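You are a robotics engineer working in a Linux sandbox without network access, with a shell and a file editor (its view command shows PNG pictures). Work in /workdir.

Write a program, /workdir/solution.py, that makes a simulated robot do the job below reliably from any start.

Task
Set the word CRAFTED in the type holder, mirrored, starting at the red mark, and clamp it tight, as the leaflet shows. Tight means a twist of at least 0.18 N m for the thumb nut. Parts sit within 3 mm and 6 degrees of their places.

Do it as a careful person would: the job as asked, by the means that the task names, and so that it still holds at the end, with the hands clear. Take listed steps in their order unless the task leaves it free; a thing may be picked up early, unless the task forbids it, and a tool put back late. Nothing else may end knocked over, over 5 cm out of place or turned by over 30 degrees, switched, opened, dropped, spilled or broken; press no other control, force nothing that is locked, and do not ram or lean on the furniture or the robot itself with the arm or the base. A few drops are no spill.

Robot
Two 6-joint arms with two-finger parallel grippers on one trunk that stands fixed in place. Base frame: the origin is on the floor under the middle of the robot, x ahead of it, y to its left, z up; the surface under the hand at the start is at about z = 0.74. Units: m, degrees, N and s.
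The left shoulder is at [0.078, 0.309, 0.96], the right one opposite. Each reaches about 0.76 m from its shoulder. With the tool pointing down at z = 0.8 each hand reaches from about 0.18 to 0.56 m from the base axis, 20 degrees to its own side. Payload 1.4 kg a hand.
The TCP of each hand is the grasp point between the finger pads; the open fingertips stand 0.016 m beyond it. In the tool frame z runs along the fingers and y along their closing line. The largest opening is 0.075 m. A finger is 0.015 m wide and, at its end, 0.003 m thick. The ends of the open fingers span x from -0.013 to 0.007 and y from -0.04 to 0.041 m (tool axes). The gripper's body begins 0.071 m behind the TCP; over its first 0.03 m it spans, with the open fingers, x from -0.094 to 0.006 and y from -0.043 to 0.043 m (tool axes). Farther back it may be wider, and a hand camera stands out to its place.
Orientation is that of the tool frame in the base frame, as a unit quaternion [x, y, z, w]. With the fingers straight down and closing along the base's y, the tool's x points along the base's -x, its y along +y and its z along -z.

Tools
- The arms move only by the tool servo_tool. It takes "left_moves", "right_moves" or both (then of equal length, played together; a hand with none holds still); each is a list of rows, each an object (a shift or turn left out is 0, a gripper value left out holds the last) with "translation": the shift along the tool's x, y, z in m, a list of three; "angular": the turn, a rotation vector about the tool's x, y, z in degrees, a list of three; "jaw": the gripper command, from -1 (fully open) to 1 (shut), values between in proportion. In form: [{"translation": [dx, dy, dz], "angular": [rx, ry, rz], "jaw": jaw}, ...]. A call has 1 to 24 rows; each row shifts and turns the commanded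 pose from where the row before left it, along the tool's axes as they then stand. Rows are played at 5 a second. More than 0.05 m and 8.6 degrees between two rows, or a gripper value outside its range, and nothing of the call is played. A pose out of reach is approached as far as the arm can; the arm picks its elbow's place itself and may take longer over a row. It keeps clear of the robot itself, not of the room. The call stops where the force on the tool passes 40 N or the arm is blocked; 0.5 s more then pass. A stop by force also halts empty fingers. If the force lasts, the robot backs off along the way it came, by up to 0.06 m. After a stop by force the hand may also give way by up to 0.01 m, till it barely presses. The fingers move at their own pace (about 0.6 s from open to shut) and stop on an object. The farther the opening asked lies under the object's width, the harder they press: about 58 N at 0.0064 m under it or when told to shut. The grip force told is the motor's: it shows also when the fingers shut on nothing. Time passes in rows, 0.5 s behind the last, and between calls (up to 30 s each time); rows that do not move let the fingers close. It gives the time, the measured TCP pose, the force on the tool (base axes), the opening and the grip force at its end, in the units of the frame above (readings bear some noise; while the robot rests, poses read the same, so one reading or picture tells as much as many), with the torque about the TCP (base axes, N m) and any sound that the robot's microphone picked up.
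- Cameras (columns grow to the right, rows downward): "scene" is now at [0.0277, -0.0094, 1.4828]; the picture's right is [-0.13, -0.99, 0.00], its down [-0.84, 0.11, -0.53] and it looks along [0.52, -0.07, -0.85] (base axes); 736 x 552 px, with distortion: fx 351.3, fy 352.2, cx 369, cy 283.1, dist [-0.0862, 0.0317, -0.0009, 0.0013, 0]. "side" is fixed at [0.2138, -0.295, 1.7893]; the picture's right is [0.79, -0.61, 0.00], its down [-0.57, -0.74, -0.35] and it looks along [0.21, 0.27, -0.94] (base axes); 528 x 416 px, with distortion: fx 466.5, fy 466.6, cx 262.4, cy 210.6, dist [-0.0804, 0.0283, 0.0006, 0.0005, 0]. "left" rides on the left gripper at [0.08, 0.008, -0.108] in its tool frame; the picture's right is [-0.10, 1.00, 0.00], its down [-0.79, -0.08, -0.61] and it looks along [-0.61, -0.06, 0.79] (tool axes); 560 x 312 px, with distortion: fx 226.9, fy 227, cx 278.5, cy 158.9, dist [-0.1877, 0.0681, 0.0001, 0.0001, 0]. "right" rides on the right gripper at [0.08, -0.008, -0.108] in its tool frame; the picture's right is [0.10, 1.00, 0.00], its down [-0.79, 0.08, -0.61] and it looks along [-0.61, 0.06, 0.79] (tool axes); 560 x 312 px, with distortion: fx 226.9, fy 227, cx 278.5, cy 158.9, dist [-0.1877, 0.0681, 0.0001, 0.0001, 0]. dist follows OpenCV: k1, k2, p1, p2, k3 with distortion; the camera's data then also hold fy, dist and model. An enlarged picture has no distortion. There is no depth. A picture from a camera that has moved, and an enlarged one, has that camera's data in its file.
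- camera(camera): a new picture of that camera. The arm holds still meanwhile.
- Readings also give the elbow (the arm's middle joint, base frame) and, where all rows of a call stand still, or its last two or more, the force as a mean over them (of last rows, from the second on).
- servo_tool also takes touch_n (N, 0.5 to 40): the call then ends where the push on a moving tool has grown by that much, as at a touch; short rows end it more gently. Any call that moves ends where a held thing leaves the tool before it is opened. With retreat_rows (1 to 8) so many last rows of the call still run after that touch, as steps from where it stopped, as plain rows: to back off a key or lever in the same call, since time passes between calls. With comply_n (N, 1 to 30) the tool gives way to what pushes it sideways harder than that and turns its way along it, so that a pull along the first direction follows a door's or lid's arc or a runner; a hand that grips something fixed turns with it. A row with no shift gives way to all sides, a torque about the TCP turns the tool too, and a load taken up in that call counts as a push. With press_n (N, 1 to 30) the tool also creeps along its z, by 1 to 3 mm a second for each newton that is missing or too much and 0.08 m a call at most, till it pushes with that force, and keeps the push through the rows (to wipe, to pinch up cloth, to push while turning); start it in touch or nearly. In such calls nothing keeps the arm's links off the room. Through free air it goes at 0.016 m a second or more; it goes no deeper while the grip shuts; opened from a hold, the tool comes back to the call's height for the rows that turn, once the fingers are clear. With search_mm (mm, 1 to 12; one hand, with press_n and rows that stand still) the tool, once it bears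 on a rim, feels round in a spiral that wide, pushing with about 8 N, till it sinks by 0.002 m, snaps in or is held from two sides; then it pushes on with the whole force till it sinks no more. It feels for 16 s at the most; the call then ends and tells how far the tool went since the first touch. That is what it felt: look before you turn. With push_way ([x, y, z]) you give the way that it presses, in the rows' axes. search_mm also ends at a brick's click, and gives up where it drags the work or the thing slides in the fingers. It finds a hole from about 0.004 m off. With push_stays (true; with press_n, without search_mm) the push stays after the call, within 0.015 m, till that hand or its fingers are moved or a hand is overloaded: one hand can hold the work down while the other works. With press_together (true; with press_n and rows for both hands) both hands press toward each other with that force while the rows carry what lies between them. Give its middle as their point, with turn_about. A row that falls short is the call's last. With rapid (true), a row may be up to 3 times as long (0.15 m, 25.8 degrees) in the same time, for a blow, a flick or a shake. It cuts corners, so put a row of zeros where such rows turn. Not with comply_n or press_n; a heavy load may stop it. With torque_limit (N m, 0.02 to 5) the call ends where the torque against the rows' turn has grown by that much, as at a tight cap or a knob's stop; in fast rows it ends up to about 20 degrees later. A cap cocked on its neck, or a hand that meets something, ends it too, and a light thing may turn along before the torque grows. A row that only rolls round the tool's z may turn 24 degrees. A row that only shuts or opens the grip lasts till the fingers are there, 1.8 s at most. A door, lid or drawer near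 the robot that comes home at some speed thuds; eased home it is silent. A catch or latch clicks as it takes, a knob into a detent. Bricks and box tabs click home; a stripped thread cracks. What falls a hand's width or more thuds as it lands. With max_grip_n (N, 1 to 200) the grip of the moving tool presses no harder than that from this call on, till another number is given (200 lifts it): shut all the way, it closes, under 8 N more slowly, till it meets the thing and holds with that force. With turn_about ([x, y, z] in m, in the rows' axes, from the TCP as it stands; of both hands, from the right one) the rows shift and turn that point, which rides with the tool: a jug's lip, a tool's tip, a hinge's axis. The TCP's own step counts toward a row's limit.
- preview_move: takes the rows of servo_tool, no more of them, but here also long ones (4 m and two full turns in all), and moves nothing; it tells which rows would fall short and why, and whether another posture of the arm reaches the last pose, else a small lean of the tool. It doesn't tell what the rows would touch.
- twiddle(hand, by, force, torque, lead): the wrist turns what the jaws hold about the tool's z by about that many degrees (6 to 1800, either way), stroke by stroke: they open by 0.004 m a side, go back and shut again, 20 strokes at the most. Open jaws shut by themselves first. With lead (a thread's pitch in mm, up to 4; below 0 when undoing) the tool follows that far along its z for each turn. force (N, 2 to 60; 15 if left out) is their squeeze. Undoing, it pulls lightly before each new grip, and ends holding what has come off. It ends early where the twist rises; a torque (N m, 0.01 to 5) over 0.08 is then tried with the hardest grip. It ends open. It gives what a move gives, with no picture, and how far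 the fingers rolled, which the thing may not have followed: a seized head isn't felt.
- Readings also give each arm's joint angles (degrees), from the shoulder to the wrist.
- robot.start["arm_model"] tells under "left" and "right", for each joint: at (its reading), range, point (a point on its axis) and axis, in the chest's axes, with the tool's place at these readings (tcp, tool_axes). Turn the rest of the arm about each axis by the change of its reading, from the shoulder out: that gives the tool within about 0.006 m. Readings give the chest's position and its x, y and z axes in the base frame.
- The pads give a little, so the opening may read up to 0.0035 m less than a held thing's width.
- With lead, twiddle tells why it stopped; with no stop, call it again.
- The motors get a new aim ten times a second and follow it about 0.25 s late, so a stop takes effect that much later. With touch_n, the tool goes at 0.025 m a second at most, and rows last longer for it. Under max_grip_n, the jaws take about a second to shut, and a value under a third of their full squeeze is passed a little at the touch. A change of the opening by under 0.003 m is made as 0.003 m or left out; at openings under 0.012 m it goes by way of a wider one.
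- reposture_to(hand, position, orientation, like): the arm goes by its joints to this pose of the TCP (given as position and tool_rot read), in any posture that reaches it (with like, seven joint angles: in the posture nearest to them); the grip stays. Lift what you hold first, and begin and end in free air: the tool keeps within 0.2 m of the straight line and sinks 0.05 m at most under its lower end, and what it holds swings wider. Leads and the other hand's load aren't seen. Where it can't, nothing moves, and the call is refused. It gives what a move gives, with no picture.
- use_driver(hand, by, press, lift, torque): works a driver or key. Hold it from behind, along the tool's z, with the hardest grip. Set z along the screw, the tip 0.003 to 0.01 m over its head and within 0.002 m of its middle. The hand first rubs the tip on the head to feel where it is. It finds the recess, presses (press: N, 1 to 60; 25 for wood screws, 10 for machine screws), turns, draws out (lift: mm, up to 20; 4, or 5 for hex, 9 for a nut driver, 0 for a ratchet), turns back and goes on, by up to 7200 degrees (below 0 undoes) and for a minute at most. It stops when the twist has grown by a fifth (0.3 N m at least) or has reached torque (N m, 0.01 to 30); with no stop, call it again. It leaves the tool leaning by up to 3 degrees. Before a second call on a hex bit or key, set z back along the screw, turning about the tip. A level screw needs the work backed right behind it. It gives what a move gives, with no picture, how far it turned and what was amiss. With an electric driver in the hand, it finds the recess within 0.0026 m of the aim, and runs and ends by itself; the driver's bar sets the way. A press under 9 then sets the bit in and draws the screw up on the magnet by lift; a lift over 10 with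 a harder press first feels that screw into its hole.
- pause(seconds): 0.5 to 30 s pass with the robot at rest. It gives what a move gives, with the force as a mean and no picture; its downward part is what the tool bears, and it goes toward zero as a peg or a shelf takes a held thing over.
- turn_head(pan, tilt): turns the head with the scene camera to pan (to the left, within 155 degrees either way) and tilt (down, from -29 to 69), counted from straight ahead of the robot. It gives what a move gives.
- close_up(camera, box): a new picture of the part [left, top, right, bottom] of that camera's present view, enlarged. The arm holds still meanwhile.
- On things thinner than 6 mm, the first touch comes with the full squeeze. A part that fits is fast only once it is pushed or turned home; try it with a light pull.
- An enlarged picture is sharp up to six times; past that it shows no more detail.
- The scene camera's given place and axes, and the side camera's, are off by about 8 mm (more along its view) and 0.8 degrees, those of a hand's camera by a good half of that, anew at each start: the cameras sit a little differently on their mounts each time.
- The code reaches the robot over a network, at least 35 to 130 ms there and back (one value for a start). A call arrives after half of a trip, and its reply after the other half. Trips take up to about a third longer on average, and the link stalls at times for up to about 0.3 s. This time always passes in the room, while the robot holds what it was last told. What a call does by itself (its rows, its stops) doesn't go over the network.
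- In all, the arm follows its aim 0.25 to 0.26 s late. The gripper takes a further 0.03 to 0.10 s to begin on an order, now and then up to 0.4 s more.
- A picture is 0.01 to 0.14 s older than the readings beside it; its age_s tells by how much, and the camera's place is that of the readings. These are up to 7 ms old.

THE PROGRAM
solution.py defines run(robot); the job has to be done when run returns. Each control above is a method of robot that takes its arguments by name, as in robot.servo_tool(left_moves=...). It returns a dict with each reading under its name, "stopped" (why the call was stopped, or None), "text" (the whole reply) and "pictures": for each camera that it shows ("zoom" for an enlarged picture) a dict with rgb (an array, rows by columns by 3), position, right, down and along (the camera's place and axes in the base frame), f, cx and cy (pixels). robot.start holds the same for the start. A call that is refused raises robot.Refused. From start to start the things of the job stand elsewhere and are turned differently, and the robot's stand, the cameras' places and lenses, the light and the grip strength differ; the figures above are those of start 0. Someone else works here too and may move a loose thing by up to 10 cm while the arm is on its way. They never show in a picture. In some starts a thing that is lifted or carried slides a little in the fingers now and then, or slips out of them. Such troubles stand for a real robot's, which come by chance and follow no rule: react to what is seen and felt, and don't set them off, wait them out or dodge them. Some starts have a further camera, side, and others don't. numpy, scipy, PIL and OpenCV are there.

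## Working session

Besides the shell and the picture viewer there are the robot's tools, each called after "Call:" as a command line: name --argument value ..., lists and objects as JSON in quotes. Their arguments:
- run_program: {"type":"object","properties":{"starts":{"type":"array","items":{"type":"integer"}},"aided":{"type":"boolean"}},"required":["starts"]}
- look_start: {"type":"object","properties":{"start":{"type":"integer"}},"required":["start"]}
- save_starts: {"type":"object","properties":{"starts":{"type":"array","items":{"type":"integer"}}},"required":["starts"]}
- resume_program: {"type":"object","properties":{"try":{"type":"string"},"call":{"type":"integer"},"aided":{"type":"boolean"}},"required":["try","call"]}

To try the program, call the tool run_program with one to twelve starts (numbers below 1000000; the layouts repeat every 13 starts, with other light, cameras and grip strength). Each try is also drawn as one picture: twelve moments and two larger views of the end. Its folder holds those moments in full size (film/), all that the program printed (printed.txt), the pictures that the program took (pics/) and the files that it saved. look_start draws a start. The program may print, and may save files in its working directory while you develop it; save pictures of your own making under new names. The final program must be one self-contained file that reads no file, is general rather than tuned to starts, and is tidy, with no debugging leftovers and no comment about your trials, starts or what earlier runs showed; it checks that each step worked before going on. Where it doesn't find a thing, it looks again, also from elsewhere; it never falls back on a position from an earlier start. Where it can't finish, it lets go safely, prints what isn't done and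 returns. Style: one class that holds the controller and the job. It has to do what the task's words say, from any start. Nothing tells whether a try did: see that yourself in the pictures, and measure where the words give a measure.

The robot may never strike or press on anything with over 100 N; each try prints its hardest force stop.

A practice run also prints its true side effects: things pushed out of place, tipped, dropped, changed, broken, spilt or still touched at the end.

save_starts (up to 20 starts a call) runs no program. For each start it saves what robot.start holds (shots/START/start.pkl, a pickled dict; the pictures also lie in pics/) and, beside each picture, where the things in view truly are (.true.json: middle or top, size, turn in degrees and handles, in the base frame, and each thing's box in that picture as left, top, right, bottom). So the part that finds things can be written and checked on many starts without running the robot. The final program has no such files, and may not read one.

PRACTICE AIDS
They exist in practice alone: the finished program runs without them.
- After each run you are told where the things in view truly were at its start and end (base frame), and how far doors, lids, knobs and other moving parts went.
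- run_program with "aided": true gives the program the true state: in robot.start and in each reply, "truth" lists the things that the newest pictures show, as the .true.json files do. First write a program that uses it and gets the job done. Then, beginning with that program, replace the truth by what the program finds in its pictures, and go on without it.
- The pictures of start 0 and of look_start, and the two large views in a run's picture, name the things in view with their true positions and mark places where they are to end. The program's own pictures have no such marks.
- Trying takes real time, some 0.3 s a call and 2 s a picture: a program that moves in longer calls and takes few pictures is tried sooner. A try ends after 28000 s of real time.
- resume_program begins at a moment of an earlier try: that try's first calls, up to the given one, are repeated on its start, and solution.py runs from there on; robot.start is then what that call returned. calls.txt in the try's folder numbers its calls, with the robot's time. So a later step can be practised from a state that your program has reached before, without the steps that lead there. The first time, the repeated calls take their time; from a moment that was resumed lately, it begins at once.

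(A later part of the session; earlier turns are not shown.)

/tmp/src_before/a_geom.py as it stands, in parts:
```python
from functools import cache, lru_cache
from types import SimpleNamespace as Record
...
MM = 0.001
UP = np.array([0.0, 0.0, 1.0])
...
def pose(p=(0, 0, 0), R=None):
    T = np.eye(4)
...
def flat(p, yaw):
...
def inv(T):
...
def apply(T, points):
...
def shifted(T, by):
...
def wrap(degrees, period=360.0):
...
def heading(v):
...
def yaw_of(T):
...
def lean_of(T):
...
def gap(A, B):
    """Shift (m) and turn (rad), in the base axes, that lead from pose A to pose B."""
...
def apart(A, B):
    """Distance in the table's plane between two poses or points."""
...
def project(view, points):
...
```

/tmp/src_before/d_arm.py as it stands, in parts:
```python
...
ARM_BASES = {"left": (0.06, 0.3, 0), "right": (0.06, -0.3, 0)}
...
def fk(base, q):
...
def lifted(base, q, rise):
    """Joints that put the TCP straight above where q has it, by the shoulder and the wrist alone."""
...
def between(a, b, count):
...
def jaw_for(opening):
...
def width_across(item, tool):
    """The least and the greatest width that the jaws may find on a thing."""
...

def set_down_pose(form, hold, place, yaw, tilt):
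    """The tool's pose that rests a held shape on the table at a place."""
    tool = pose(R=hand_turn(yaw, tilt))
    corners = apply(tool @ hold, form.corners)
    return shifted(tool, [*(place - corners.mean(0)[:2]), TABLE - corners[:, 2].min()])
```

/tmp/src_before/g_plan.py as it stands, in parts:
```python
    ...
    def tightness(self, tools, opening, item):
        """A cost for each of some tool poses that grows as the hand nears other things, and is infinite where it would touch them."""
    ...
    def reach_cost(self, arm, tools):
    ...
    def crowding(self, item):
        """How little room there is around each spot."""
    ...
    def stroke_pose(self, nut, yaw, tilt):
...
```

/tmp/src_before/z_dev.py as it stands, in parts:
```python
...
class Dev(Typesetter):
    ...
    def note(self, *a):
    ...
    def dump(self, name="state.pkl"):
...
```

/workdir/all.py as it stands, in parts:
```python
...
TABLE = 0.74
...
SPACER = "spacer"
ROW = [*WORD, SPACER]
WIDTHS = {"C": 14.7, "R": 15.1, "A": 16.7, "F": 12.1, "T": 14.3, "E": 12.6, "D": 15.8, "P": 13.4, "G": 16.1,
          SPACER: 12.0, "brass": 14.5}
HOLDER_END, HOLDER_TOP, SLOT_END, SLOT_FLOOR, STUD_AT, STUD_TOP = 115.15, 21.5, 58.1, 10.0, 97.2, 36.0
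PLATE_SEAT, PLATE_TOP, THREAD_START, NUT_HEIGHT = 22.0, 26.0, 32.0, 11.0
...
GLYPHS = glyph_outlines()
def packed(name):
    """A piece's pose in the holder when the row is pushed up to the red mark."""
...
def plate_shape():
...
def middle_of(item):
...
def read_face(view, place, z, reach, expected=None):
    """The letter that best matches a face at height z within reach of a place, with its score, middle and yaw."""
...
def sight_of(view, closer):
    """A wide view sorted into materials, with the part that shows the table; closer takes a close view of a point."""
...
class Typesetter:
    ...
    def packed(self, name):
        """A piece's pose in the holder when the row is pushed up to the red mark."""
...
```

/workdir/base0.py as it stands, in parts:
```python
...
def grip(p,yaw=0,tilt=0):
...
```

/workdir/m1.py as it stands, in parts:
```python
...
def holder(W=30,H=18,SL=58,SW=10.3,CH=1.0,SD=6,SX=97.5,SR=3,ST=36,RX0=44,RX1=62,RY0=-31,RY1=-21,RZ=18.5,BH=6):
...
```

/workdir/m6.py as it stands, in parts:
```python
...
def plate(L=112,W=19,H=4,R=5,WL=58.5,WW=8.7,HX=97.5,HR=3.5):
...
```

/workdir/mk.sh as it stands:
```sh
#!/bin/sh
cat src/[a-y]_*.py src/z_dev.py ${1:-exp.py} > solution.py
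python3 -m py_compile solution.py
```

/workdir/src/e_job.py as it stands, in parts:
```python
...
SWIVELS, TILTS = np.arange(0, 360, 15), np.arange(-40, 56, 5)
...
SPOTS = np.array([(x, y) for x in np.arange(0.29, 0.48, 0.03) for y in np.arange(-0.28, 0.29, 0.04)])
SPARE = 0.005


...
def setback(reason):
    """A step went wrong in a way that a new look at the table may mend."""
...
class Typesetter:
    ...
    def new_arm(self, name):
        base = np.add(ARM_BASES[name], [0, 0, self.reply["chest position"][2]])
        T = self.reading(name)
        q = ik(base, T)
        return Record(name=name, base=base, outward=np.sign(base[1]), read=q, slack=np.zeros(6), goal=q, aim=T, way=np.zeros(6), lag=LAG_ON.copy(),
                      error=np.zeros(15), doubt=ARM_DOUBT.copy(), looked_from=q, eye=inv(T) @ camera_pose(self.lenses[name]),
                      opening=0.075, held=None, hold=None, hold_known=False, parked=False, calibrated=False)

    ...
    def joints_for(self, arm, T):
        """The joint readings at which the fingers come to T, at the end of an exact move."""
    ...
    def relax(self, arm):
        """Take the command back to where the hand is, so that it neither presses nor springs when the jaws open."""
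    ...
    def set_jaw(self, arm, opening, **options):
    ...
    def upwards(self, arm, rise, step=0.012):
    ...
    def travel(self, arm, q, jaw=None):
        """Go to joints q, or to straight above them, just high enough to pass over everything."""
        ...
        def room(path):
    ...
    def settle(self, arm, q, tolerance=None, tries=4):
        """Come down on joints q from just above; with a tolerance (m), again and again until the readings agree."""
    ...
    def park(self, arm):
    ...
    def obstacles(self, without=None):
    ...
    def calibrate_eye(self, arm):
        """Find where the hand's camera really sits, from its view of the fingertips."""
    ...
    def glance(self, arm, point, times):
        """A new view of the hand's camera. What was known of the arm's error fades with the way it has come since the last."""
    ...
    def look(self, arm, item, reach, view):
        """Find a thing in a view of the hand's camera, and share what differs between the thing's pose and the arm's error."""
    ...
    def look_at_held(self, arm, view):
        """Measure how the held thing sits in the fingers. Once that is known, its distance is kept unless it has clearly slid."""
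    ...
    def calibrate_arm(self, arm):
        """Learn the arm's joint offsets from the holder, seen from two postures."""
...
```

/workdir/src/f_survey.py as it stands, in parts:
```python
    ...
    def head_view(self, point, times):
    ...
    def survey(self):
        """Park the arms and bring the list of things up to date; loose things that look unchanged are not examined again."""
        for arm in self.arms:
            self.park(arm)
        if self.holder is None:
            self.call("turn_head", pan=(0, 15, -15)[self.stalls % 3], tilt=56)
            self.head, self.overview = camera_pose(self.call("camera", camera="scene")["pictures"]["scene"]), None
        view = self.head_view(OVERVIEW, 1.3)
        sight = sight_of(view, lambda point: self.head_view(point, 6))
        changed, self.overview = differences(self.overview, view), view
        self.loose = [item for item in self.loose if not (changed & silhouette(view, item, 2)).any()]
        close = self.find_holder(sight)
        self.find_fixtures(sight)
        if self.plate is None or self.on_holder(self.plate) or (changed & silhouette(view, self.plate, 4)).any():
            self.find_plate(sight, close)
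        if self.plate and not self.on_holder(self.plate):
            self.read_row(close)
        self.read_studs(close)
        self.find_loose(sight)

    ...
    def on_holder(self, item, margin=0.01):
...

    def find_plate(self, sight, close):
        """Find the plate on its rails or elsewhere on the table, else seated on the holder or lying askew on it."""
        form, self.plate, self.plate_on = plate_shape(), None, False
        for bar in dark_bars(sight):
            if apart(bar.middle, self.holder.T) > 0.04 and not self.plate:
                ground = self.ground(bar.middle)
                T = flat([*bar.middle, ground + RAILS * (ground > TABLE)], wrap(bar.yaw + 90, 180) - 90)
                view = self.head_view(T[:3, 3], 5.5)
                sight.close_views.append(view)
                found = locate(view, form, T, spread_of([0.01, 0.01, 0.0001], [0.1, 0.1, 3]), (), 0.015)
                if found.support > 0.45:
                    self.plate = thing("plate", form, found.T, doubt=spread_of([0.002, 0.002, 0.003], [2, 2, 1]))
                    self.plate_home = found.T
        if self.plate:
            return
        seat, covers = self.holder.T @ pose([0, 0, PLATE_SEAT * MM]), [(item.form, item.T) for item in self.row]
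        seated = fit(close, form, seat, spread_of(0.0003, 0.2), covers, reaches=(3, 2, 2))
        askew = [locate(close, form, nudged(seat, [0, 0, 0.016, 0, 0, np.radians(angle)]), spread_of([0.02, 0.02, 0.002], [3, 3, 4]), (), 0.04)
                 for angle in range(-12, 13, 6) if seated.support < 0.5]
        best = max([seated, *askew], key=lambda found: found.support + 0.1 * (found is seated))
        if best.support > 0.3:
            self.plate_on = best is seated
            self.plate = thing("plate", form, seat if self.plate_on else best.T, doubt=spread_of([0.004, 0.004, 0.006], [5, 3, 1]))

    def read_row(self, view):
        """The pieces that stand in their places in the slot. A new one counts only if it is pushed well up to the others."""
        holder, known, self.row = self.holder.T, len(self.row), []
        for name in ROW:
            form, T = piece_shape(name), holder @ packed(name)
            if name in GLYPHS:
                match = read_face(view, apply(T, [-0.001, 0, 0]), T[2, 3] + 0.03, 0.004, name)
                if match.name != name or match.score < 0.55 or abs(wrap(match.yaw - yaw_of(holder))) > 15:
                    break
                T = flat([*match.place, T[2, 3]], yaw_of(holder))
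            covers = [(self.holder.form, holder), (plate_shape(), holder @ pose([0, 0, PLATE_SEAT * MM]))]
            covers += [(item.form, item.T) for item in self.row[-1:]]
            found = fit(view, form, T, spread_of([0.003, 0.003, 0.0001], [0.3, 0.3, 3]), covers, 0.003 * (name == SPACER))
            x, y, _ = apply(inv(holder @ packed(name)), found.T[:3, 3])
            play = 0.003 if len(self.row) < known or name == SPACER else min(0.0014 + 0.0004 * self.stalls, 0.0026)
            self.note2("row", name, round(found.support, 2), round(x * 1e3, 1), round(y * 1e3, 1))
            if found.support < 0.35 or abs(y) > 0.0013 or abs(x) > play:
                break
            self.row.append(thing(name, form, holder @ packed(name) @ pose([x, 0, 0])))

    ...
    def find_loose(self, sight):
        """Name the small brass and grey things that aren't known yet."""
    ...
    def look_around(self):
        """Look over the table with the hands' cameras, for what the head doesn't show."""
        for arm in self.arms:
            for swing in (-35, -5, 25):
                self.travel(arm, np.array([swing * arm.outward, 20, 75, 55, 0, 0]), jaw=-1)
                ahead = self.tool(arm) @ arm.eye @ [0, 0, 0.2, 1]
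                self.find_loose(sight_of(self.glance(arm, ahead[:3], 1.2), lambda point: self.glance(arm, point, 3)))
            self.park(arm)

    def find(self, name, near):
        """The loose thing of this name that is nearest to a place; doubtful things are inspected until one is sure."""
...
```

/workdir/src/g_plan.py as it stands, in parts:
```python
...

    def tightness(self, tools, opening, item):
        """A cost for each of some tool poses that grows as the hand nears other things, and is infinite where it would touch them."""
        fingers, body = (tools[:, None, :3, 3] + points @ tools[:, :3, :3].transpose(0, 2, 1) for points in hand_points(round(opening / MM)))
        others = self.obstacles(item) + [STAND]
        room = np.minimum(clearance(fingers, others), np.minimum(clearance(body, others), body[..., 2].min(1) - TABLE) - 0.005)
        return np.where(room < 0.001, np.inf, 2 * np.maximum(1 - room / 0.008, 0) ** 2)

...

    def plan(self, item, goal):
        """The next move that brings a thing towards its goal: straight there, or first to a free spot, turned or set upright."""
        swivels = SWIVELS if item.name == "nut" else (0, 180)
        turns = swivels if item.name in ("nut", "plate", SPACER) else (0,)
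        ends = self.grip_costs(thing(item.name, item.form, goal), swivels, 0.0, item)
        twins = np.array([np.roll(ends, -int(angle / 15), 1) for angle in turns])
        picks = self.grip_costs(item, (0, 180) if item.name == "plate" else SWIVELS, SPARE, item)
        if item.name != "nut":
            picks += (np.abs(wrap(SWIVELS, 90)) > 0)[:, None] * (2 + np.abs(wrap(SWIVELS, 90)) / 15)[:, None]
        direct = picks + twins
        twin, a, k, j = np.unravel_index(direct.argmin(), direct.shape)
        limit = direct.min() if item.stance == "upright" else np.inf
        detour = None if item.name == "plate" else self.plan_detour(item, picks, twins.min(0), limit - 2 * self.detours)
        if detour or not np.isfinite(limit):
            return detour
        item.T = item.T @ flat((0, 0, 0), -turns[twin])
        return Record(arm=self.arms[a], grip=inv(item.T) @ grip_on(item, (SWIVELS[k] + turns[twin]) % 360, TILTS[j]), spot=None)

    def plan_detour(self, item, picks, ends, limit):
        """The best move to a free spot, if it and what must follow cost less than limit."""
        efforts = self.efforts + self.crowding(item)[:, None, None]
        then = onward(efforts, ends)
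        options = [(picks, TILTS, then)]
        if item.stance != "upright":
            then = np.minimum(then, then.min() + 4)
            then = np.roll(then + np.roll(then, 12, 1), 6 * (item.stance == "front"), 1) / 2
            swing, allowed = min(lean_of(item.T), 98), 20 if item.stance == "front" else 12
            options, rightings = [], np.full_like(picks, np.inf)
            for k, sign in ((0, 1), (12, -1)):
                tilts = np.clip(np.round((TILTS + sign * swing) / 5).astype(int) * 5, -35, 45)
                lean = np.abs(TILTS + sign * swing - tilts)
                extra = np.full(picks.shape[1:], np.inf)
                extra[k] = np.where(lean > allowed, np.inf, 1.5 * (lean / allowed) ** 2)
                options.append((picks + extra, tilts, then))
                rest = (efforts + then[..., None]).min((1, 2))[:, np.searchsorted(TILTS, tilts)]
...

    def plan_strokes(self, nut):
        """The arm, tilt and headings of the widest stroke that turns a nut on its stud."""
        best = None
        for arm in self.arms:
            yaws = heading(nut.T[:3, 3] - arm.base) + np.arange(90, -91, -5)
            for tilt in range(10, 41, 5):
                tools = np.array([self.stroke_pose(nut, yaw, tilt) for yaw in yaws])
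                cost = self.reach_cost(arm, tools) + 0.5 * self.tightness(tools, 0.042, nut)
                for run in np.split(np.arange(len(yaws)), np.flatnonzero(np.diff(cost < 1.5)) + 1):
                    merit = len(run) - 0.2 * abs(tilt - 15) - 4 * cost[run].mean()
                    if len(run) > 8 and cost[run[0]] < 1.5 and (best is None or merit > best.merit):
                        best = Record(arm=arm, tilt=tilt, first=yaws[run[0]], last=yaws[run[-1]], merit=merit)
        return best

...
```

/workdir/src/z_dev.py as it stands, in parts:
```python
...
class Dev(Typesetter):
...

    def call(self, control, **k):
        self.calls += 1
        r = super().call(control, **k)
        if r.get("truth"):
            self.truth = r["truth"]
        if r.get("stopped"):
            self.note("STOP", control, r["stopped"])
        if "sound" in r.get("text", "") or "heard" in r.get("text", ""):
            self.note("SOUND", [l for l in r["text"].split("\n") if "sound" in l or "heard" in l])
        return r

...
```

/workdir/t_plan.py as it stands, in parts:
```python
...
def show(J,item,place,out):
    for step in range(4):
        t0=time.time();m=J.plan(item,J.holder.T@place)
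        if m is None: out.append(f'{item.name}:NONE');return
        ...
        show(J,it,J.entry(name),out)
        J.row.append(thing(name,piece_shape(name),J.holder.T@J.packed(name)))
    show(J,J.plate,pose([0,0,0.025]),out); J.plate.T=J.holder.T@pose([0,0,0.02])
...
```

```bash
cd /workdir && cat > src/h_hands.py <<'E'

    # ------------------------------------------------------------ taking and putting

    def check_face(self, item, view):
        """Make sure from close by that a standing letter is the one it was taken for, and turned as it seemed."""
        if item.name in GLYPHS and item.stance == "upright":
            face = apply(item.T, [0, 0, 0.03])
            match = read_face(view, face, face[2], 0.002, item.name)
            self.note("face", item.name, match.name, match.score, wrap(match.yaw - yaw_of(item.T)))
            if match.score > 0.55 and (match.name != item.name or abs(wrap(match.yaw - yaw_of(item.T))) > 45):
                setback(f"the {item.name} reads as something else from close by")

    def take(self, arm, item, grip):
        """Pick a thing up; grip is the tool's pose in the thing's frame."""
        least, most = width_across(item, item.T @ grip)
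        item.sure = False
        self.travel(arm, self.joints_for(arm, item.T @ grip), jaw=jaw_for(most + 2 * SPARE))
        view = self.glance(arm, middle_of(item), 1.5 if item.name == "plate" else 2.4)
        if not self.look(arm, item, 0.018, view):
            setback(f"the {item.name} isn't where it was")
        self.check_face(item, view)
        for _ in range(4):
            self.settle(arm, self.joints_for(arm, item.T @ grip))
            if not self.look(arm, item, 0.005, self.glance(arm, middle_of(item), 1.5 if item.name == "plate" else 3.5)):
                setback(f"the {item.name} isn't between the fingers")
            miss = gap(item.T @ grip, self.tool(arm))[:3]
            if abs(miss[2]) < 0.0013 and np.linalg.norm(miss) < 0.002:
                break
        self.set_jaw(arm, 0, max_grip_n=40)
        if not least - 0.004 < arm.opening < most + 0.001:
            setback(f"the grip on the {item.name} is wrong")
        arm.held, arm.hold, arm.hold_known = item, hold_on(item, self.tool(arm)), False
        self.loose = [other for other in self.loose if other is not item]
        self.relax(arm)
        self.move(arm, self.upwards(arm, 0.02, 0.005))
        if arm.opening < least - 0.004:
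            setback(f"the {item.name} slipped out")

    def lower(self, arm, depth):
        """Go down by depth and a little more; gives how much of the depth is left, below 0 if nothing bears the hand."""
        start = fk(arm.base, arm.read)[2, 3]
        self.move(arm, self.upwards(arm, -depth - 0.008, 0.003))
        return depth - (start - fk(arm.base, arm.read)[2, 3])

    def let_go(self, arm):
        self.relax(arm)
        self.set_jaw(arm, min(arm.opening + 2 * SPARE, 0.075))
        arm.held = None
        self.move(arm, self.upwards(arm, 0.03, 0.006))

    def feasible(self, arm, tool):
        """Whether the hand can bring what it holds to this pose of the tool."""
        return np.isfinite(self.reach_cost(arm, tool[None]) + self.tightness(tool[None], arm.opening, arm.held, 0.002))[0]

    def set_down(self, arm, rest):
        """Put the held thing down at about this pose. If it has slid in the fingers, the hand turns to make up for it where it can."""
        tool = rest @ inv(arm.hold)
        self.travel(arm, self.joints_for(arm, tool))
        if self.look_at_held(arm, self.glance(arm, self.tool(arm)[:3, 3], 1.3 if arm.held.name == "plate" else 3)):
            tool = rest @ inv(arm.hold) if self.feasible(arm, rest @ inv(arm.hold)) else tool
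        feet = [apply(T, arm.held.form.corners)[:, 2].min() for T in (rest, tool @ arm.hold)]
        self.settle(arm, lifted(arm.base, self.joints_for(arm, tool), 0.008 + feet[0] - feet[1]))
        if self.lower(arm, 0.008) < -0.005:
            self.lower(arm, 0.0)
        self.let_go(arm)

    # ------------------------------------------------------------ setting things in the holder

    def offset(self, arm, place):
        """The held thing's pose as seen from its place in the holder."""
        return inv(self.holder.T @ place) @ self.tool(arm) @ arm.hold

    def sight_place(self, arm):
        """Measure the holder and the held thing in one picture."""
        view = self.glance(arm, (self.tool(arm) @ arm.hold)[:3, 3], 1.3 if arm.held.name == "plate" else 2.0)
        if not self.look_at_held(arm, view):
            setback(f"the {arm.held.name} isn't in the fingers as it should be")
        if not self.look(arm, self.holder, 0.008, view):
            setback("the holder isn't where it was")

    def line_up(self, arm, place, height, tolerance):
        """Hold the thing at a height over its place in the holder, within a tolerance along and across the slot."""
        marks = np.array([(-STUD_AT, 0, 0), (STUD_AT, 0, 0)]) * MM * (arm.held.name == "plate")
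        for attempt in range(8):
            if not self.feasible(arm, self.holder.T @ place @ inv(arm.hold)):
                setback(f"the {arm.held.name} can't be set the way it is held")
            self.settle(arm, self.joints_for(arm, shifted(self.holder.T @ place, height * UP) @ inv(arm.hold)), 0.8 * min(tolerance))
            self.sight_place(arm)
            offset = self.offset(arm, place)
            self.note("line_up", arm.held.name, gap(pose(), offset))
            if np.all(np.abs(apply(offset, marks) - marks)[:, :2] < np.multiply(tolerance, 1 + 0.12 * attempt)) and lean_of(offset) < 3 + attempt / 2:
                return
        setback(f"the {arm.held.name} doesn't line up")

    def slide(self, arm, by):
        """Lead the held piece along the slot towards the red mark."""
        self.relax(arm)
        tool = self.tool(arm)
        start = self.joints_for(arm, tool) - arm.read
        steps = between(np.zeros(3), self.holder.T[:3, 0] * by - 0.001 * UP, int(by / 0.002) + 1)
        self.move(arm, [self.joints_for(arm, shifted(tool, step)) - start for step in steps])

    def set_piece(self, arm, place):
        """Lower the held piece into the slot beside the last one and slide it up to that."""
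        name = arm.held.name
        for _ in range(4):
            if name == SPACER:
                self.line_up(arm, place, 0.033, (0.001, 0.0015))
            self.line_up(arm, place, 0.015, (0.001 if name == SPACER else 0.003, 0.0009))
            left = self.lower(arm, self.offset(arm, place)[2, 3])
            self.note("lowered", left)
            if left < 0.004:
                self.slide(arm, packed(name)[0, 3] - place[0, 3] + 0.008)
                return self.let_go(arm)
            self.relax(arm)
        setback(f"the {name} doesn't go into the slot")

    def set_plate(self, arm, place):
        """Lower the held plate over the row and the studs until the fingertips rest on the holder."""
        self.line_up(arm, place, 0.0195, (0.002, 0.002))
        for _ in range(6):
            self.line_up(arm, place, 0.0145, (0.0008, 0.0008))
            left = self.lower(arm, self.offset(arm, place)[2, 3])
            self.sight_place(arm)
            offset = self.offset(arm, place)
            self.note("lowered", left, gap(pose(), offset))
            if left < 0.004 and lean_of(offset) < 3:
                return self.let_go(arm)
            self.relax(arm)
        setback("the plate doesn't go over the studs")

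    def set_nut(self, arm, place):
        """Put the held nut on its stud. Where it lands on the stud's top, that known height corrects its seen distance."""
        for _ in range(8):
            self.line_up(arm, place, 0.0075, (0.0008, 0.0008))
            self.lower(arm, self.offset(arm, place)[2, 3] - 0.002)
            self.sight_place(arm)
            seen = self.offset(arm, place)[:3, 3]
            ray = self.offset(arm, place)[:3, :3] @ (inv(arm.hold) @ arm.eye)[:3, 3]
            height = seen[2] - ray[2] * (seen[:2] @ ray[:2]) / (ray[:2] @ ray[:2])
            self.note("nut lowered", (seen * 1e3).round(1), height)
            if height < 0.0016 and np.linalg.norm(seen[:2]) < 0.0025:
                return self.let_go(arm)
            step = ray / ray[2] * np.clip((STUD_TOP - THREAD_START) * MM - seen[2], -0.002, 0.002)
            arm.hold = arm.hold @ pose(step @ self.offset(arm, place)[:3, :3])
            self.relax(arm)
        setback("the nut doesn't go on its stud")

    def entry(self, name):
        """Where in the holder a piece is lowered: some way from the last one, as far as there is room."""
        edge = apply(inv(self.holder.T), self.row[-1].T[:3, 3])[0] / MM - WIDTHS[self.row[-1].name] / 2 if self.row else SLOT_END
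        return pose(np.array([max(edge - 6 - WIDTHS[name] / 2, (edge - SLOT_END) / 2), 0, SLOT_FLOOR]) * MM)

    def advance(self, item, place, finish):
        """Make one move with a thing: to its place in the holder, where finish sets it, or else to a free spot."""
        move = self.plan(item, self.holder.T @ place, finish is not None)
        if move is None:
            item.sure = False
            setback(f"no hand can get at the {item.name}")
        arm = move.arm
        self.note("advance", item.name, item.stance, arm.name, "direct" if move.spot is None else move.spot[:2, 3].round(2), self.joints_for(arm, item.T @ move.grip).round().tolist())
        self.take(arm, item, move.grip)
        arm.refuge = self.refuge(arm, item)
        if move.spot is not None:
            self.set_down(arm, move.spot @ inv(move.grip))
            self.detours += 1
            return
        self.travel(arm, self.joints_for(arm, self.holder.T @ place @ inv(arm.hold)))
        if item.name != "plate":
            self.look_at_held(arm, self.glance(arm, self.tool(arm)[:3, 3], 3.5))
        self.sight_place(arm)
        finish(arm, place)

    # ------------------------------------------------------------ tightening

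    def sweep(self, plan, start, end, sink=0.0):
        """Joints that turn the fingers round the nut from one heading to another, sinking meanwhile."""
        steps = between(np.array([start, 0]), np.array([end, sink]), int(abs(end - start) / 7.6) + 1)
        return [self.joints_for(plan.arm, shifted(self.stroke_pose(plan.nut, yaw, plan.tilt), -depth * UP)) for yaw, depth in steps]

    def sight_nut(self, plan, reach):
        """Measure the holder and the nut on its stud; gives the nut's height in the holder (mm)."""
        view = self.glance(plan.arm, plan.nut.T[:3, 3], 2.0)
        if not (self.look(plan.arm, self.holder, reach, view) and self.look(plan.arm, plan.nut, 0.004, view)):
            setback("the nut isn't on its stud")
        return (inv(self.holder.T) @ plan.nut.T)[2, 3] / MM

    def wind_back(self, plan):
        """Bring the open fingers round the nut to the beginning of a stroke; gives the nut's height."""
        arm = plan.arm
        self.move(arm, self.sweep(plan, heading(-self.tool(arm)[:3, 0]), plan.first))
        height = self.sight_nut(plan, 0.005)
        for _ in range(3):
            start, = self.sweep(plan, plan.first, plan.first)
            if np.linalg.norm(gap(fk(arm.base, start), fk(arm.base, arm.read))[:3]) < 0.003:
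                break
            self.settle(arm, start)
            height = self.sight_nut(plan, 0.005)
        return height

    def grip_nut(self, arm, force):
        self.set_jaw(arm, 0, max_grip_n=force)
        if not 0.021 < arm.opening < 0.029:
            setback("the grip on the nut is wrong")

    def run_down(self, plan):
        """Spin the nut down in quick strokes under a light grip, until it is near the plate or sinks no more."""
        heights, stroke = [self.wind_back(plan)], (plan.first - plan.last) / 360
        while heights[-1] > NUT_DOWN and (len(heights) < 6 or heights[-6] - heights[-1] > 2 * stroke):
            self.grip_nut(plan.arm, 25)
            self.move(plan.arm, self.sweep(plan, plan.first, plan.last, 0.002))
            self.set_jaw(plan.arm, NUT_ROOM)
            heights.append(self.wind_back(plan))
        self.note("heights", np.round(heights, 1).tolist())

    def feel_stroke(self, plan):
        """One stroke in small steps under the full grip. Gives the greatest twist beyond the joints' friction."""
        arm, yaw, twists = plan.arm, plan.first - 12, [0.0]
        self.move(arm, self.sweep(plan, plan.first, yaw))
        friction = np.clip(self.reply[arm.name + "_torque"][2], 0.06, 0.2)
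        self.grip_nut(arm, 200)
        while yaw > plan.last and twists[-1] < TWIST and sum(twist > 0.1 for twist in twists) < 16:
            step = 8 if twists[-1] < 0.08 else 3
            self.move(arm, self.sweep(plan, yaw, yaw - step))
            yaw -= step
            twists.append(self.reply[arm.name + "_torque"][2] - friction)
        self.note("twists", friction, np.round(twists[1:], 2).tolist())
        self.relax(arm)
        self.set_jaw(arm, NUT_ROOM)
        return max(twists)

    def screw_down(self, side):
        """Turn a nut down its stud until it is tight on the plate."""
        plan = self.plan_strokes(self.nuts[side]) or setback("no hand can turn the nut")
        arm = plan.arm
        self.travel(arm, self.sweep(plan, plan.first, plan.first)[0], jaw=jaw_for(NUT_ROOM))
        self.sight_nut(plan, 0.018)
        self.settle(arm, self.sweep(plan, plan.first, plan.first)[0])
        self.run_down(plan)
        for _ in range(int(1100 / (plan.first - plan.last))):
            twist = self.feel_stroke(plan)
            height = self.wind_back(plan)
            self.note("stroke", twist, height)
            if twist > 0.8 * TWIST:
                if height > NUT_DOWN + 0.7:
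                    setback("the nut binds before it is down")
                return self.tight.append(side)
        setback("the nut doesn't get tight")

    # ------------------------------------------------------------ the order of the work

    def missing(self):
        """The steps that aren't done yet, in their order."""
        steps = [f"set the {name}" for name in ROW[len(self.row):]] + ["put the plate on"] * (not self.plate_on)
        return steps + ["put a nut on"] * (2 - len(self.nuts)) + ["tighten a nut"] * (len(TIGHTENING) - len(self.tight))

    def next_step(self):
        """Make the next move of the job. What lies on the holder and doesn't belong there yet is cleared away first."""
        if len(self.nuts) == 2:
            return self.screw_down(TIGHTENING[len(self.tight)])
        self.tight = []
        if len(self.row) < len(ROW):
            place, finish = self.entry(ROW[len(self.row)]), self.set_piece
            item = self.find(ROW[len(self.row)], self.holder.T)
        elif not self.plate_on:
            place, finish = pose([0, 0, (PLATE_SEAT + 3) * MM]), self.set_plate
            item = self.plate or self.look_around() or self.plate or setback("the plate is not to be seen")
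        else:
            place, finish = pose([(-1 if 1 in self.nuts else 1) * STUD_AT * MM, 0, THREAD_START * MM]), self.set_nut
            item = self.find("nut", self.holder.T @ place)
        for other in self.loose:
            if other is not item and other.name != "unknown" and other.support > 0.5 and self.on_holder(other, 0):
                return self.advance(other, place, None)
        return self.advance(item, place, finish)

    def free_hands(self):
        """Put down what a hand still holds, and open fingers that are shut on something."""
        for arm in self.arms:
            if arm.held and arm.opening > 0.006 and arm.refuge is not None:
                rest, arm.refuge = arm.refuge, None
                self.relax(arm)
                self.set_down(arm, rest)
            elif arm.held or self.reply[arm.name + "_gripper_force"] > 5:
                self.let_go(arm)

    def work(self):
        fewest = len(self.missing())
        while self.stalls < PATIENCE:
            detours = self.detours
            try:
                self.free_hands()
                self.survey()
                self.note("survey", len(self.missing()), [(item.name, item.stance[0], round(item.support, 2)) for item in self.loose if item.stance != "upright" or not item.sure])
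                if not self.missing():
                    return
                if len(self.missing()) < fewest:
                    fewest, self.stalls, self.detours, detours = len(self.missing()), 0, 0, 0
                for arm in self.arms:
                    self.calibrate(arm)
                self.next_step()
            except (InterruptedError, self.robot.Refused) as trouble:
                print(f"Looking again, as {trouble}.")
            self.stalls += self.detours == detours or self.detours > 4
        self.give_up()

    def give_up(self):
        """Leave the hands empty and clear, and tell what isn't done."""
        for _ in range(4):
            with suppress(InterruptedError, self.robot.Refused):
                self.free_hands()
                for arm in self.arms:
                    self.park(arm)
        print("Not done:", ", ".join(self.missing()) or "the last look at the work")
E
python3 - <<'E'
import re
def sub(f,a,b,n=1):
    s=open(f).read(); assert s.count(a)>=1,(f,a); open(f,'w').write(s.replace(a,b) if n==0 else s.replace(a,b,n))
sub('src/a_geom.py','from functools import','from contextlib import suppress\nfrom functools import')
sub('src/e_job.py','SPARE = 0.005\n','''SPARE, NUT_ROOM = 0.005, 0.042
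NUT_DOWN = PLATE_TOP + 2.3
TWIST = 0.3
TIGHTENING = (1, -1, 1)
PATIENCE = 10
''')
sub('src/e_job.py','opening=0.075, held=None, hold=None, hold_known=False, parked=False, calibrated=False)','opening=0.075, held=None, hold=None, hold_known=False, refuge=None, parked=False, calibrated=False)')
s=open('src/e_job.py').read()
s+='''
    def calibrate(self, arm):
        if not arm.calibrated:
            self.calibrate_eye(arm)
            self.calibrate_arm(arm)
            self.park(arm)
            arm.calibrated = True
'''
open('src/e_job.py','w').write(s)
sub('src/d_arm.py','def set_down_pose(','''def hold_on(item, tool):
    """A thing's pose in the tool frame once the pads have centred it and turned it square."""
    middle = middle_of(item)
    across = item.T[:3, np.abs(item.T[:3, :3].T @ tool[:3, 1]).argmax()]
    angle = wrap(heading(tool[:3, 1]) - heading(across), 180) * (item.name != "nut")
    return shifted(inv(tool) @ flat(middle, angle) @ shifted(item.T, -middle), [0, -apply(inv(tool), middle)[1], 0])


def set_down_pose(''')
sub('src/g_plan.py','def tightness(self, tools, opening, item):','def tightness(self, tools, opening, item, grace=0.0):')
sub('src/g_plan.py','np.where(room < 0.001, np.inf','np.where(room < 0.001 - grace, np.inf')
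sub('src/g_plan.py','def plan(self, item, goal):','def plan(self, item, goal, wanted):')
sub('src/g_plan.py','limit = direct.min() if item.stance == "upright" else np.inf','limit = direct.min() if wanted and (lean_of(item.T) < 8 or item.name == "plate") else np.inf')
sub('src/g_plan.py','swing, allowed = min(lean_of(item.T), 98), 20 if item.stance == "front" else 12','swing, allowed = (98, 20) if item.stance == "front" else (90, 12)')
sub('src/g_plan.py','self.tightness(tools, 0.042, nut)','self.tightness(tools, NUT_ROOM, nut)')
sub('src/g_plan.py','best = Record(arm=arm, tilt=tilt,','best = Record(arm=arm, nut=nut, tilt=tilt,')
sub('src/g_plan.py','    def plan_strokes(self, nut):','''    def refuge(self, arm, item):
        """Where the thing just taken can be put down if its move fails: back where it was, unless that is on the holder."""
        if not self.on_holder(item):
            return item.T
        if item.name == "plate":
            return self.plate_home @ flat((0, 0, 0), 180 * (self.plate_home[:3, 0] @ item.T[:3, 0] < 0))
        tilt = np.abs(TILTS - np.degrees(np.arcsin(-self.tool(arm)[2, 0]))).argmin()
        efforts = self.efforts[list(ARM_BASES).index(arm.name), :, :, tilt] + self.crowding(item)[:, None]
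        spot, yaw = np.unravel_index(efforts.argmin(), efforts.shape)
        return set_down_pose(item.form, arm.hold, SPOTS[spot], SWIVELS[yaw], TILTS[tilt]) @ arm.hold

    def plan_strokes(self, nut):''')
sub('src/f_survey.py','        if self.plate and not self.on_holder(self.plate):\n            self.read_row','        if len(self.row) < len(ROW) or self.plate and not self.on_holder(self.plate):\n            self.read_row')
sub('src/f_survey.py','''                view = self.head_view(T[:3, 3], 5.5)
                sight.close_views.append(view)''','''                view = sight.closer(T[:3, 3])
                sight.close_views.append(view)''')
sub('src/f_survey.py','lambda point: self.head_view(point, 6))','lambda point: self.head_view(point, 5.8))')
sub('src/f_survey.py','''            self.find_plate(sight, close)
''','''            self.find_plate(sight)
        if self.plate is None and len(self.row) == len(ROW):
            self.read_plate(close)
''')
sub('src/f_survey.py','''    def find_plate(self, sight, close):
        """Find the plate on its rails or elsewhere on the table, else seated on the holder or lying askew on it."""''','''    def find_plate(self, sight):
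        """Find the plate on its rails or elsewhere on the table."""''')
sub('src/f_survey.py','''        if self.plate:
            return
        seat, covers = self.holder.T''','''
    def read_plate(self, close):
        """Find the plate seated on the holder or lying askew on it."""
        form, seat, covers = plate_shape(), self.holder.T''')
sub('src/f_survey.py','''                self.find_loose(sight_of(self.glance(arm, ahead[:3], 1.2), lambda point: self.glance(arm, point, 3)))
''','''                sight = sight_of(self.glance(arm, ahead[:3], 1.2), lambda point: self.glance(arm, point, 2.5))
                if self.plate is None:
                    self.find_plate(sight)
                self.find_loose(sight)
''')
sub('src/z_dev.py','''    def call(self, control, **k):''','''    def note2(self, *a):
        if self.loud or a[0] == "stud" or (a[0] == "row" and a[1] in ROW[len(self.row):][:1] and len(self.row) >= self.known - 1): self.note(*a)

    known = 0

    def survey(self):
        self.known = len(self.row) + 1
        super().survey()
        if self.overview is not None:
            v = self.overview; im = v.rgb[:, :, ::-1].astype(np.uint8).copy()
            for it in self.obstacles():
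                h = cv2.convexHull(project(v, apply(it.T, it.form.corners)).astype(np.int32))
                cv2.polylines(im, [h], True, (255, 0, 255))
                if it in self.loose: cv2.putText(im, it.name[:2], tuple(map(int, h[:, 0].min(0) - [0, 3])), 0, 0.4, (255, 255, 255))
            cv2.imwrite(f"v{self.calls:04d}_survey.jpg", im)
        self.dump(f"s{self.calls}.pkl")

    def call(self, control, **k):''')
E
cat > exp.py <<'E'


def run(robot):
    J = Dev(robot)
    J.work()
    J.note("end", [(t["name"].split()[-1], (apply(inv(flat([*h["centre"][:2], TABLE], h["yaw"])), t["centre"]) * 1e3).round().tolist(), t.get("tilt")) for h in J.truth if h["name"] == "type holder" for t in J.truth if "board" not in t["name"] and apart(t["centre"], h["centre"]) < 0.12])
E
grep -n "def dump" -A3 src/z_dev.py; ./mk.sh; sed -i 's/J\.packed/packed/; s/J.plan(item,J.holder.T@place)/J.plan(item,J.holder.T@place,True)/' t_plan.py; python3 t_plan.py 0 12 3
```

```text
83:    def dump(self, name="state.pkl"):
84-        pickle.dump({k: v for k, v in self.__dict__.items() if k not in ("robot", "reply", "truth")}, open(name, "wb"))
85-
86-    @classmethod
0 2 C:lt40e103/45 R>ls-180t35/35e58c3 R:rt15e121/73 A:lt50e112/65 F>ls-90t35/35e47c3 F:rt15e74/65 T>ls-90t15/15e55c2 T:rt20e93/68 E:lt30e119/53 D:lt35e48/61 spacer:rt30e48/70 plate:rt15e52/66 nut:rt20e123/49 [l t15 180] nut:rt15e93/81 [r t15 180]
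12 2 C>ls0t15/15e63c2 C:rt10e122/63 R:lt45e53/42 A>ls-90t15/15e62c2 A:rt20e67/66 F>rs105t45/45e46c6 F:rt15e94/57 T>ls-90t15/15e55c2 T:rt15e101/54 E:lt40e86/53 D:lt40e37/56 spacer:rt20e111/50 plate:rt25e47/68 nut:rt20e107/47 [l t30 150] nut:rt15e88/69 [r t15 180]
3 2 C_front>ls-180t15/15e71c6 C_front>ls0t-40/45e117c5 C:rt20e91/71 R:NONE A:rt5e91/67 F:rt35e53/73 T:rt20e49/53 E:rt30e57/70 D>ls0t35/35e58c3 D:rt15e104/61 spacer:rt15e107/59 plate:rt40e45/74 nut:rt15e85/51 [r t15 180] nut:rt15e79/69 [r t15 180]
```

```bash
cd /workdir && sed -i 's/min(0.0014 + 0.0004 \* self.stalls, 0.0026)/min(0.001 + 0.0004 * self.stalls, 0.0026)/' src/f_survey.py && ./mk.sh
```

```text
(no output)
```

Call:
run_program --starts '[0,2]' --aided true

```text
start 0: the program ran to its end; ended at 1992 s after 1019 calls; force stops 0; side effects: none; picture: runs/021_start0/film.png
truly, at the start (base frame, m): type holder middle [0.501, -0.076, 0.758], turned -95.0 degrees; brass letter c middle [0.577, 0.231, 0.761], turned -21.0 degrees; brass letter r middle [0.648, 0.182, 0.755], turned -161.0 degrees; brass letter a middle [0.408, 0.007, 0.755], turned 15.0 degrees; brass letter f middle [0.655, 0.124, 0.755], turned 46.0 degrees; brass letter t middle [0.56, 0.11, 0.761], turned 84.0 degrees; brass letter e middle [0.415, 0.222, 0.755], turned -82.0 degrees; brass letter d middle [0.593, 0.165, 0.761], turned -85.0 degrees; blank spacer middle [0.657, -0.394, 0.752], turned -180.0 degrees; clamp plate middle [0.575, -0.335, 0.756], turned -90.0 degrees; thumb nut middle [0.505, -0.33, 0.751], turned 90.0 degrees; thumb nut middle [0.384, -0.284, 0.745], turned -113.0 degrees; clamp plate board middle [0.54, -0.335, 0.747], turned -90.0 degrees; yellow duster middle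 [0.541, 0.434, 0.75], its own corners [[0.682, 0.357, 0.741], [0.617, 0.542, 0.741], [0.438, 0.536, 0.743], [0.431, 0.359, 0.741]], 58% lying open; brass letter p middle [0.487, 0.165, 0.761], turned 88.0 degrees; brass letter g middle [0.54, 0.165, 0.761], turned -95.0 degrees
truly, at the end (base frame, m): type holder middle [0.5, -0.076, 0.758], turned -95.0 degrees; brass letter c middle [0.496, -0.127, 0.765], turned -96.0 degrees; brass letter r middle [0.498, -0.112, 0.765], turned -96.0 degrees; brass letter a middle [0.499, -0.096, 0.765], turned -96.0 degrees; brass letter f middle [0.501, -0.081, 0.765], turned -96.0 degrees; brass letter t middle [0.502, -0.068, 0.765], turned -96.0 degrees; brass letter e middle [0.503, -0.055, 0.765], turned -96.0 degrees; brass letter d middle [0.505, -0.041, 0.765], turned -96.0 degrees; blank spacer middle [0.506, -0.026, 0.763], turned -95.0 degrees; clamp plate middle [0.502, -0.076, 0.764], turned 84.0 degrees; thumb nut middle [0.511, 0.02, 0.775], turned -137.0 degrees; thumb nut middle [0.492, -0.173, 0.771], turned 149.0 degrees; yellow duster middle [0.541, 0.434, 0.75], its own corners [[0.682, 0.357, 0.741], [0.617, 0.542, 0.741], [0.438, 0.536, 0.743], [0.431, 0.359, 0.741]], 58% lying open; clamp plate board middle [0.54, -0.335, 0.747], turned -90.0 degrees; brass letter p middle [0.487, 0.165, 0.761], turned 88.0 degrees
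', 'u', 0.0), ('unknown', 'u', 0.0), ('unknown', 'u', 0.0), ('brass', 'h', 0.45)]
Looking again, as the grip on the nut is wrong.
[875 t1665] stud 1 0.67 25.6
[875 t1665] stud -1 0.7 29.1
[876 t1665] survey 2 [('unknown', 'u', 0.0), ('unknown', 'u', 0.0), ('unknown', 'u', 0.0), ('unknown', 'u', 0.0), ('brass', 'h', 0.45)]
Looking again, as the grip on the nut is wrong.
[894 t1706] stud 1 0.68 25.8
[894 t1706] stud -1 0.7 29.1
[894 t1706] survey 2 [('unknown', 'u', 0.0), ('unknown', 'u', 0.0), ('unknown', 'u', 0.0), ('unknown', 'u', 0.0), ('brass', 'h', 0.45)]
Looking again, as the grip on the nut is wrong.
[912 t1744] stud 1 0.67 25.7
[912 t1744] stud -1 0.67 29.1
[912 t1744] survey 2 [('unknown', 'u', 0.0), ('unknown', 'u', 0.0), ('unknown', 'u', 0.0), ('unknown', 'u', 0.0), ('brass', 'h', 0.45)]
Looking again, as the grip on the nut is wrong.
[930 t1784] stud 1 0.69 25.6
[930 t1784] stud -1 0.69 29.2
[931 t1784] survey 2 [('unknown', 'u', 0.0), ('unknown', 'u', 0.0), ('unknown', 'u', 0.0), ('unknown', 'u', 0.0), ('brass', 'h', 0.45)]
Looking again, as the grip on the nut is wrong.
[949 t1825] stud 1 0.69 25.7
[949 t1825] stud -1 0.69 29.1
[949 t1825] survey 2 [('unknown', 'u', 0.0), ('unknown', 'u', 0.0), ('unknown', 'u', 0.0), ('unknown', 'u', 0.0), ('brass', 'h', 0.45)]
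Looking again, as the grip on the nut is wrong.
[967 t1867] stud 1 0.69 25.7
[967 t1867] stud -1 0.68 29.1
[967 t1867] survey 2 [('unknown', 'u', 0.0), ('unknown', 'u', 0.0), ('unknown', 'u', 0.0), ('unknown', 'u', 0.0), ('brass', 'h', 0.45)]
Looking again, as the grip on the nut is wrong.
[985 t1905] stud 1 0.67 25.8
[985 t1905] stud -1 0.67 29.2
[985 t1905] survey 2 [('unknown', 'u', 0.0), ('unknown', 'u', 0.0), ('unknown', 'u', 0.0), ('unknown', 'u', 0.0), ('brass', 'h', 0.45)]
Looking again, as the grip on the nut is wrong.
[1003 t1948] stud 1 0.68 25.8
[1003 t1948] stud -1 0.69 29.2
[1003 t1948] survey 2 [('unknown', 'u', 0.0), ('unknown', 'u', 0.0), ('unknown', 'u', 0.0), ('unknown', 'u', 0.0), ('brass', 'h', 0.45)]
Looking again, as the grip on the nut is wrong.
Not done: tighten a nut, tighten a nut
[1019 t1992] end [('holder', [0.0, 0.0, 18.0], 0), ('c', [51.0, 0.0, 25.0], 0), ('r', [36.0, 1.0, 25.0], 0), ('a', [20.0, 1.0, 25.0], 0), ('f', [5.0, 1.0, 25.0], 0), ('t', [-8.0, 1.0, 25.0], 0), ('e', [-21.0, 1.0, 25.0], 0), ('d', [-35.0, 2.0, 25.0], 0), ('spacer', [-50.0, 2.0, 23.0], 0), ('plate', [-0.0, 2.0, 24.0], 0), ('nut', [-97.0, 3.0, 35.0], 0), ('nut', [97.0, 0.0, 31.0], 0)]

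start 2: the program ran to its end; ended at 1994 s after 1007 calls; force stops 0; side effects: none; picture: runs/021_start2/film.png
truly, at the start (base frame, m): type holder middle [0.503, 0.021, 0.758], turned -91.0 degrees; brass letter c middle [0.519, 0.34, 0.761], turned -93.0 degrees; brass letter r middle [0.691, 0.289, 0.755], turned -115.0 degrees; brass letter a middle [0.404, 0.225, 0.748], turned -109.0 degrees; brass letter f middle [0.563, 0.14, 0.755], turned 61.0 degrees; brass letter t middle [0.498, 0.18, 0.761], turned -8.0 degrees; brass letter e middle [0.485, 0.327, 0.761], turned 22.0 degrees; brass letter d middle [0.573, 0.21, 0.761], turned 172.0 degrees; blank spacer middle [0.566, -0.086, 0.752], turned -63.0 degrees; clamp plate middle [0.575, -0.235, 0.756], turned -90.0 degrees; thumb nut middle [0.505, -0.23, 0.751], turned 90.0 degrees; thumb nut middle [0.43, -0.024, 0.745], turned 42.0 degrees; brass letter p middle [0.459, 0.285, 0.761], turned 81.0 degrees; yellow duster middle [0.541, 0.534, 0.75], its own corners [[0.682, 0.457, 0.741], [0.616, 0.642, 0.741], [0.437, 0.636, 0.743], [0.431, 0.46, 0.741]], 58% lying open; brass letter g middle [0.512, 0.278, 0.761], turned -102.0 degrees; clamp plate board middle [0.54, -0.235, 0.747], turned -90.0 degrees
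truly, at the end (base frame, m): type holder middle [0.503, 0.021, 0.758], turned -91.0 degrees; brass letter c middle [0.503, -0.03, 0.765], turned -91.0 degrees; brass letter r middle [0.503, -0.015, 0.765], turned -91.0 degrees; brass letter a middle [0.503, 0.001, 0.765], turned -91.0 degrees; brass letter f middle [0.503, 0.016, 0.765], turned -91.0 degrees; brass letter t middle [0.504, 0.029, 0.765], turned -91.0 degrees; brass letter e middle [0.504, 0.042, 0.765], turned -91.0 degrees; brass letter d middle [0.504, 0.057, 0.765], turned -91.0 degrees; blank spacer middle [0.566, -0.086, 0.752], turned -63.0 degrees; clamp plate middle [0.504, 0.022, 0.764], turned -91.0 degrees; thumb nut middle [0.505, 0.118, 0.771], turned 28.0 degrees; thumb nut middle [0.502, -0.076, 0.771], turned -61.0 degrees; brass letter p middle [0.459, 0.285, 0.761], turned 81.0 degrees; yellow duster middle [0.541, 0.534, 0.75], its own corners [[0.682, 0.457, 0.741], [0.616, 0.642, 0.741], [0.437, 0.636, 0.743], [0.431, 0.46, 0.741]], 58% lying open; brass letter g middle [0.512, 0.278, 0.761], turned -102.0 degrees; letter board middle [0.512, 0.278, 0.743], turned -97.0 degrees
06 [0.02, 0.01, 0.01, 0.04, 0.04, 0.05, 0.08, 0.02, 0.06, 0.03, 0.06, 0.03, 0.04, 0.03, 0.04, 0.05, 0.04, 0.05, -0.01, 0.04, 0.02, 0.0]
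[670 t1440] stroke 0.08 27.2243
[693 t1465] twists 0.07 [0.01, -0.02, 0.03, 0.02, 0.04, 0.02, 0.04, 0.05, 0.05, 0.01, 0.0, 0.03, 0.02, 0.03, 0.01, 0.04, -0.01, 0.04, -0.01, -0.01, -0.07]
[698 t1473] stroke 0.05 26.8599
[721 t1504] twists 0.06 [0.01, 0.04, 0.05, 0.03, 0.02, 0.03, 0.03, 0.04, 0.04, 0.04, 0.04, 0.03, 0.06, 0.05, 0.03, -0.02, 0.07, 0.02, 0.0, 0.01, 0.01]
[726 t1513] stroke 0.07 26.1868
[735 t1523] twists 0.07 [0.03, 0.05, 0.06, 0.13, 0.2, 0.25, 0.35]
[741 t1538] stroke 0.35 26.1005
[745 t1547] stud 1 0.66 25.8
[745 t1547] stud -1 0.7 31.6
[745 t1547] survey 2 []
[803 t1703] heights [31.7, 30.9, 30.1, 29.9, 29.4, 28.7, 28.4, 27.7]
[828 t1731] twists 0.06 [0.03, 0.05, -0.01, 0.07, 0.05, 0.07, 0.06, 0.07, 0.05, 0.04, 0.05, 0.05, 0.04, 0.08, 0.08, 0.07, 0.07, 0.05, 0.05, 0.03, 0.01, 0.0, 0.03]
[839 t1758] stroke 0.08 27.3159
[862 t1784] twists 0.07 [-0.01, 0.01, 0.0, 0.07, 0.04, 0.06, 0.06, 0.0, 0.04, 0.04, 0.06, 0.03, 0.06, 0.05, 0.03, 0.05, 0.04, 0.05, 0.0, 0.04, 0.03]
[871 t1805] stroke 0.07 26.7655
[894 t1831] twists 0.07 [0.01, 0.07, 0.03, 0.01, 0.06, 0.06, -0.01, 0.02, 0.08, 0.04, 0.02, 0.04, 0.06, 0.03, 0.03, 0.04, 0.05, -0.03, 0.04, 0.02, 0.0]
[901 t1845] stroke 0.08 26.2098
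[926 t1873] twists 0.06 [0.01, 0.05, 0.05, 0.05, 0.05, 0.06, 0.07, 0.07, 0.05, 0.07, 0.05, 0.08, 0.09, 0.01, 0.05, 0.07, 0.06, 0.06, 0.04, 0.02, 0.04, 0.04, 0.06]
[931 t1882] stroke 0.09 25.683
[956 t1910] twists 0.09 [-0.01, 0.01, 0.02, 0.04, 0.05, 0.04, 0.04, 0.05, 0.01, 0.04, 0.07, 0.09, 0.09, 0.05, 0.08, 0.04, 0.0, 0.06, 0.04, -0.01, 0.01, 0.02, 0.02]
[961 t1918] stroke 0.09 25.4899
[979 t1937] twists 0.06 [0.02, 0.06, -0.01, 0.02, 0.1, 0.12, 0.09, 0.14, 0.17, 0.16, 0.25, 0.21, 0.24, 0.29, 0.29, 0.32]
[983 t1942] stroke 0.32 25.5022
[986 t1949] stud 1 0.7 25.6
[986 t1949] stud -1 0.64 25.5
[987 t1949] survey 1 []
[995 t1975] heights [26.1]
[998 t1981] twists 0.06 [0.51]
[1002 t1984] stroke 0.51 26.0324
[1006 t1994] stud 1 0.66 25.6
[1006 t1994] stud -1 0.65 25.6
[1007 t1994] survey 0 []
[1007 t1994] end [('holder', [0.0, 0.0, 18.0], 0), ('c', [51.0, 1.0, 25.0], 0), ('r', [36.0, 1.0, 25.0], 0), ('a', [20.0, 0.0, 25.0], 0), ('f', [5.0, 0.0, 25.0], 0), ('t', [-8.0, 1.0, 25.0], 0), ('e', [-21.0, 1.0, 25.0], 0), ('d', [-36.0, 0.0, 25.0], 0), ('plate', [-1.0, 1.0, 24.0], 0), ('nut', [-97.0, 0.0, 31.0], 0), ('nut', [97.0, 1.0, 31.0], 0)]
```

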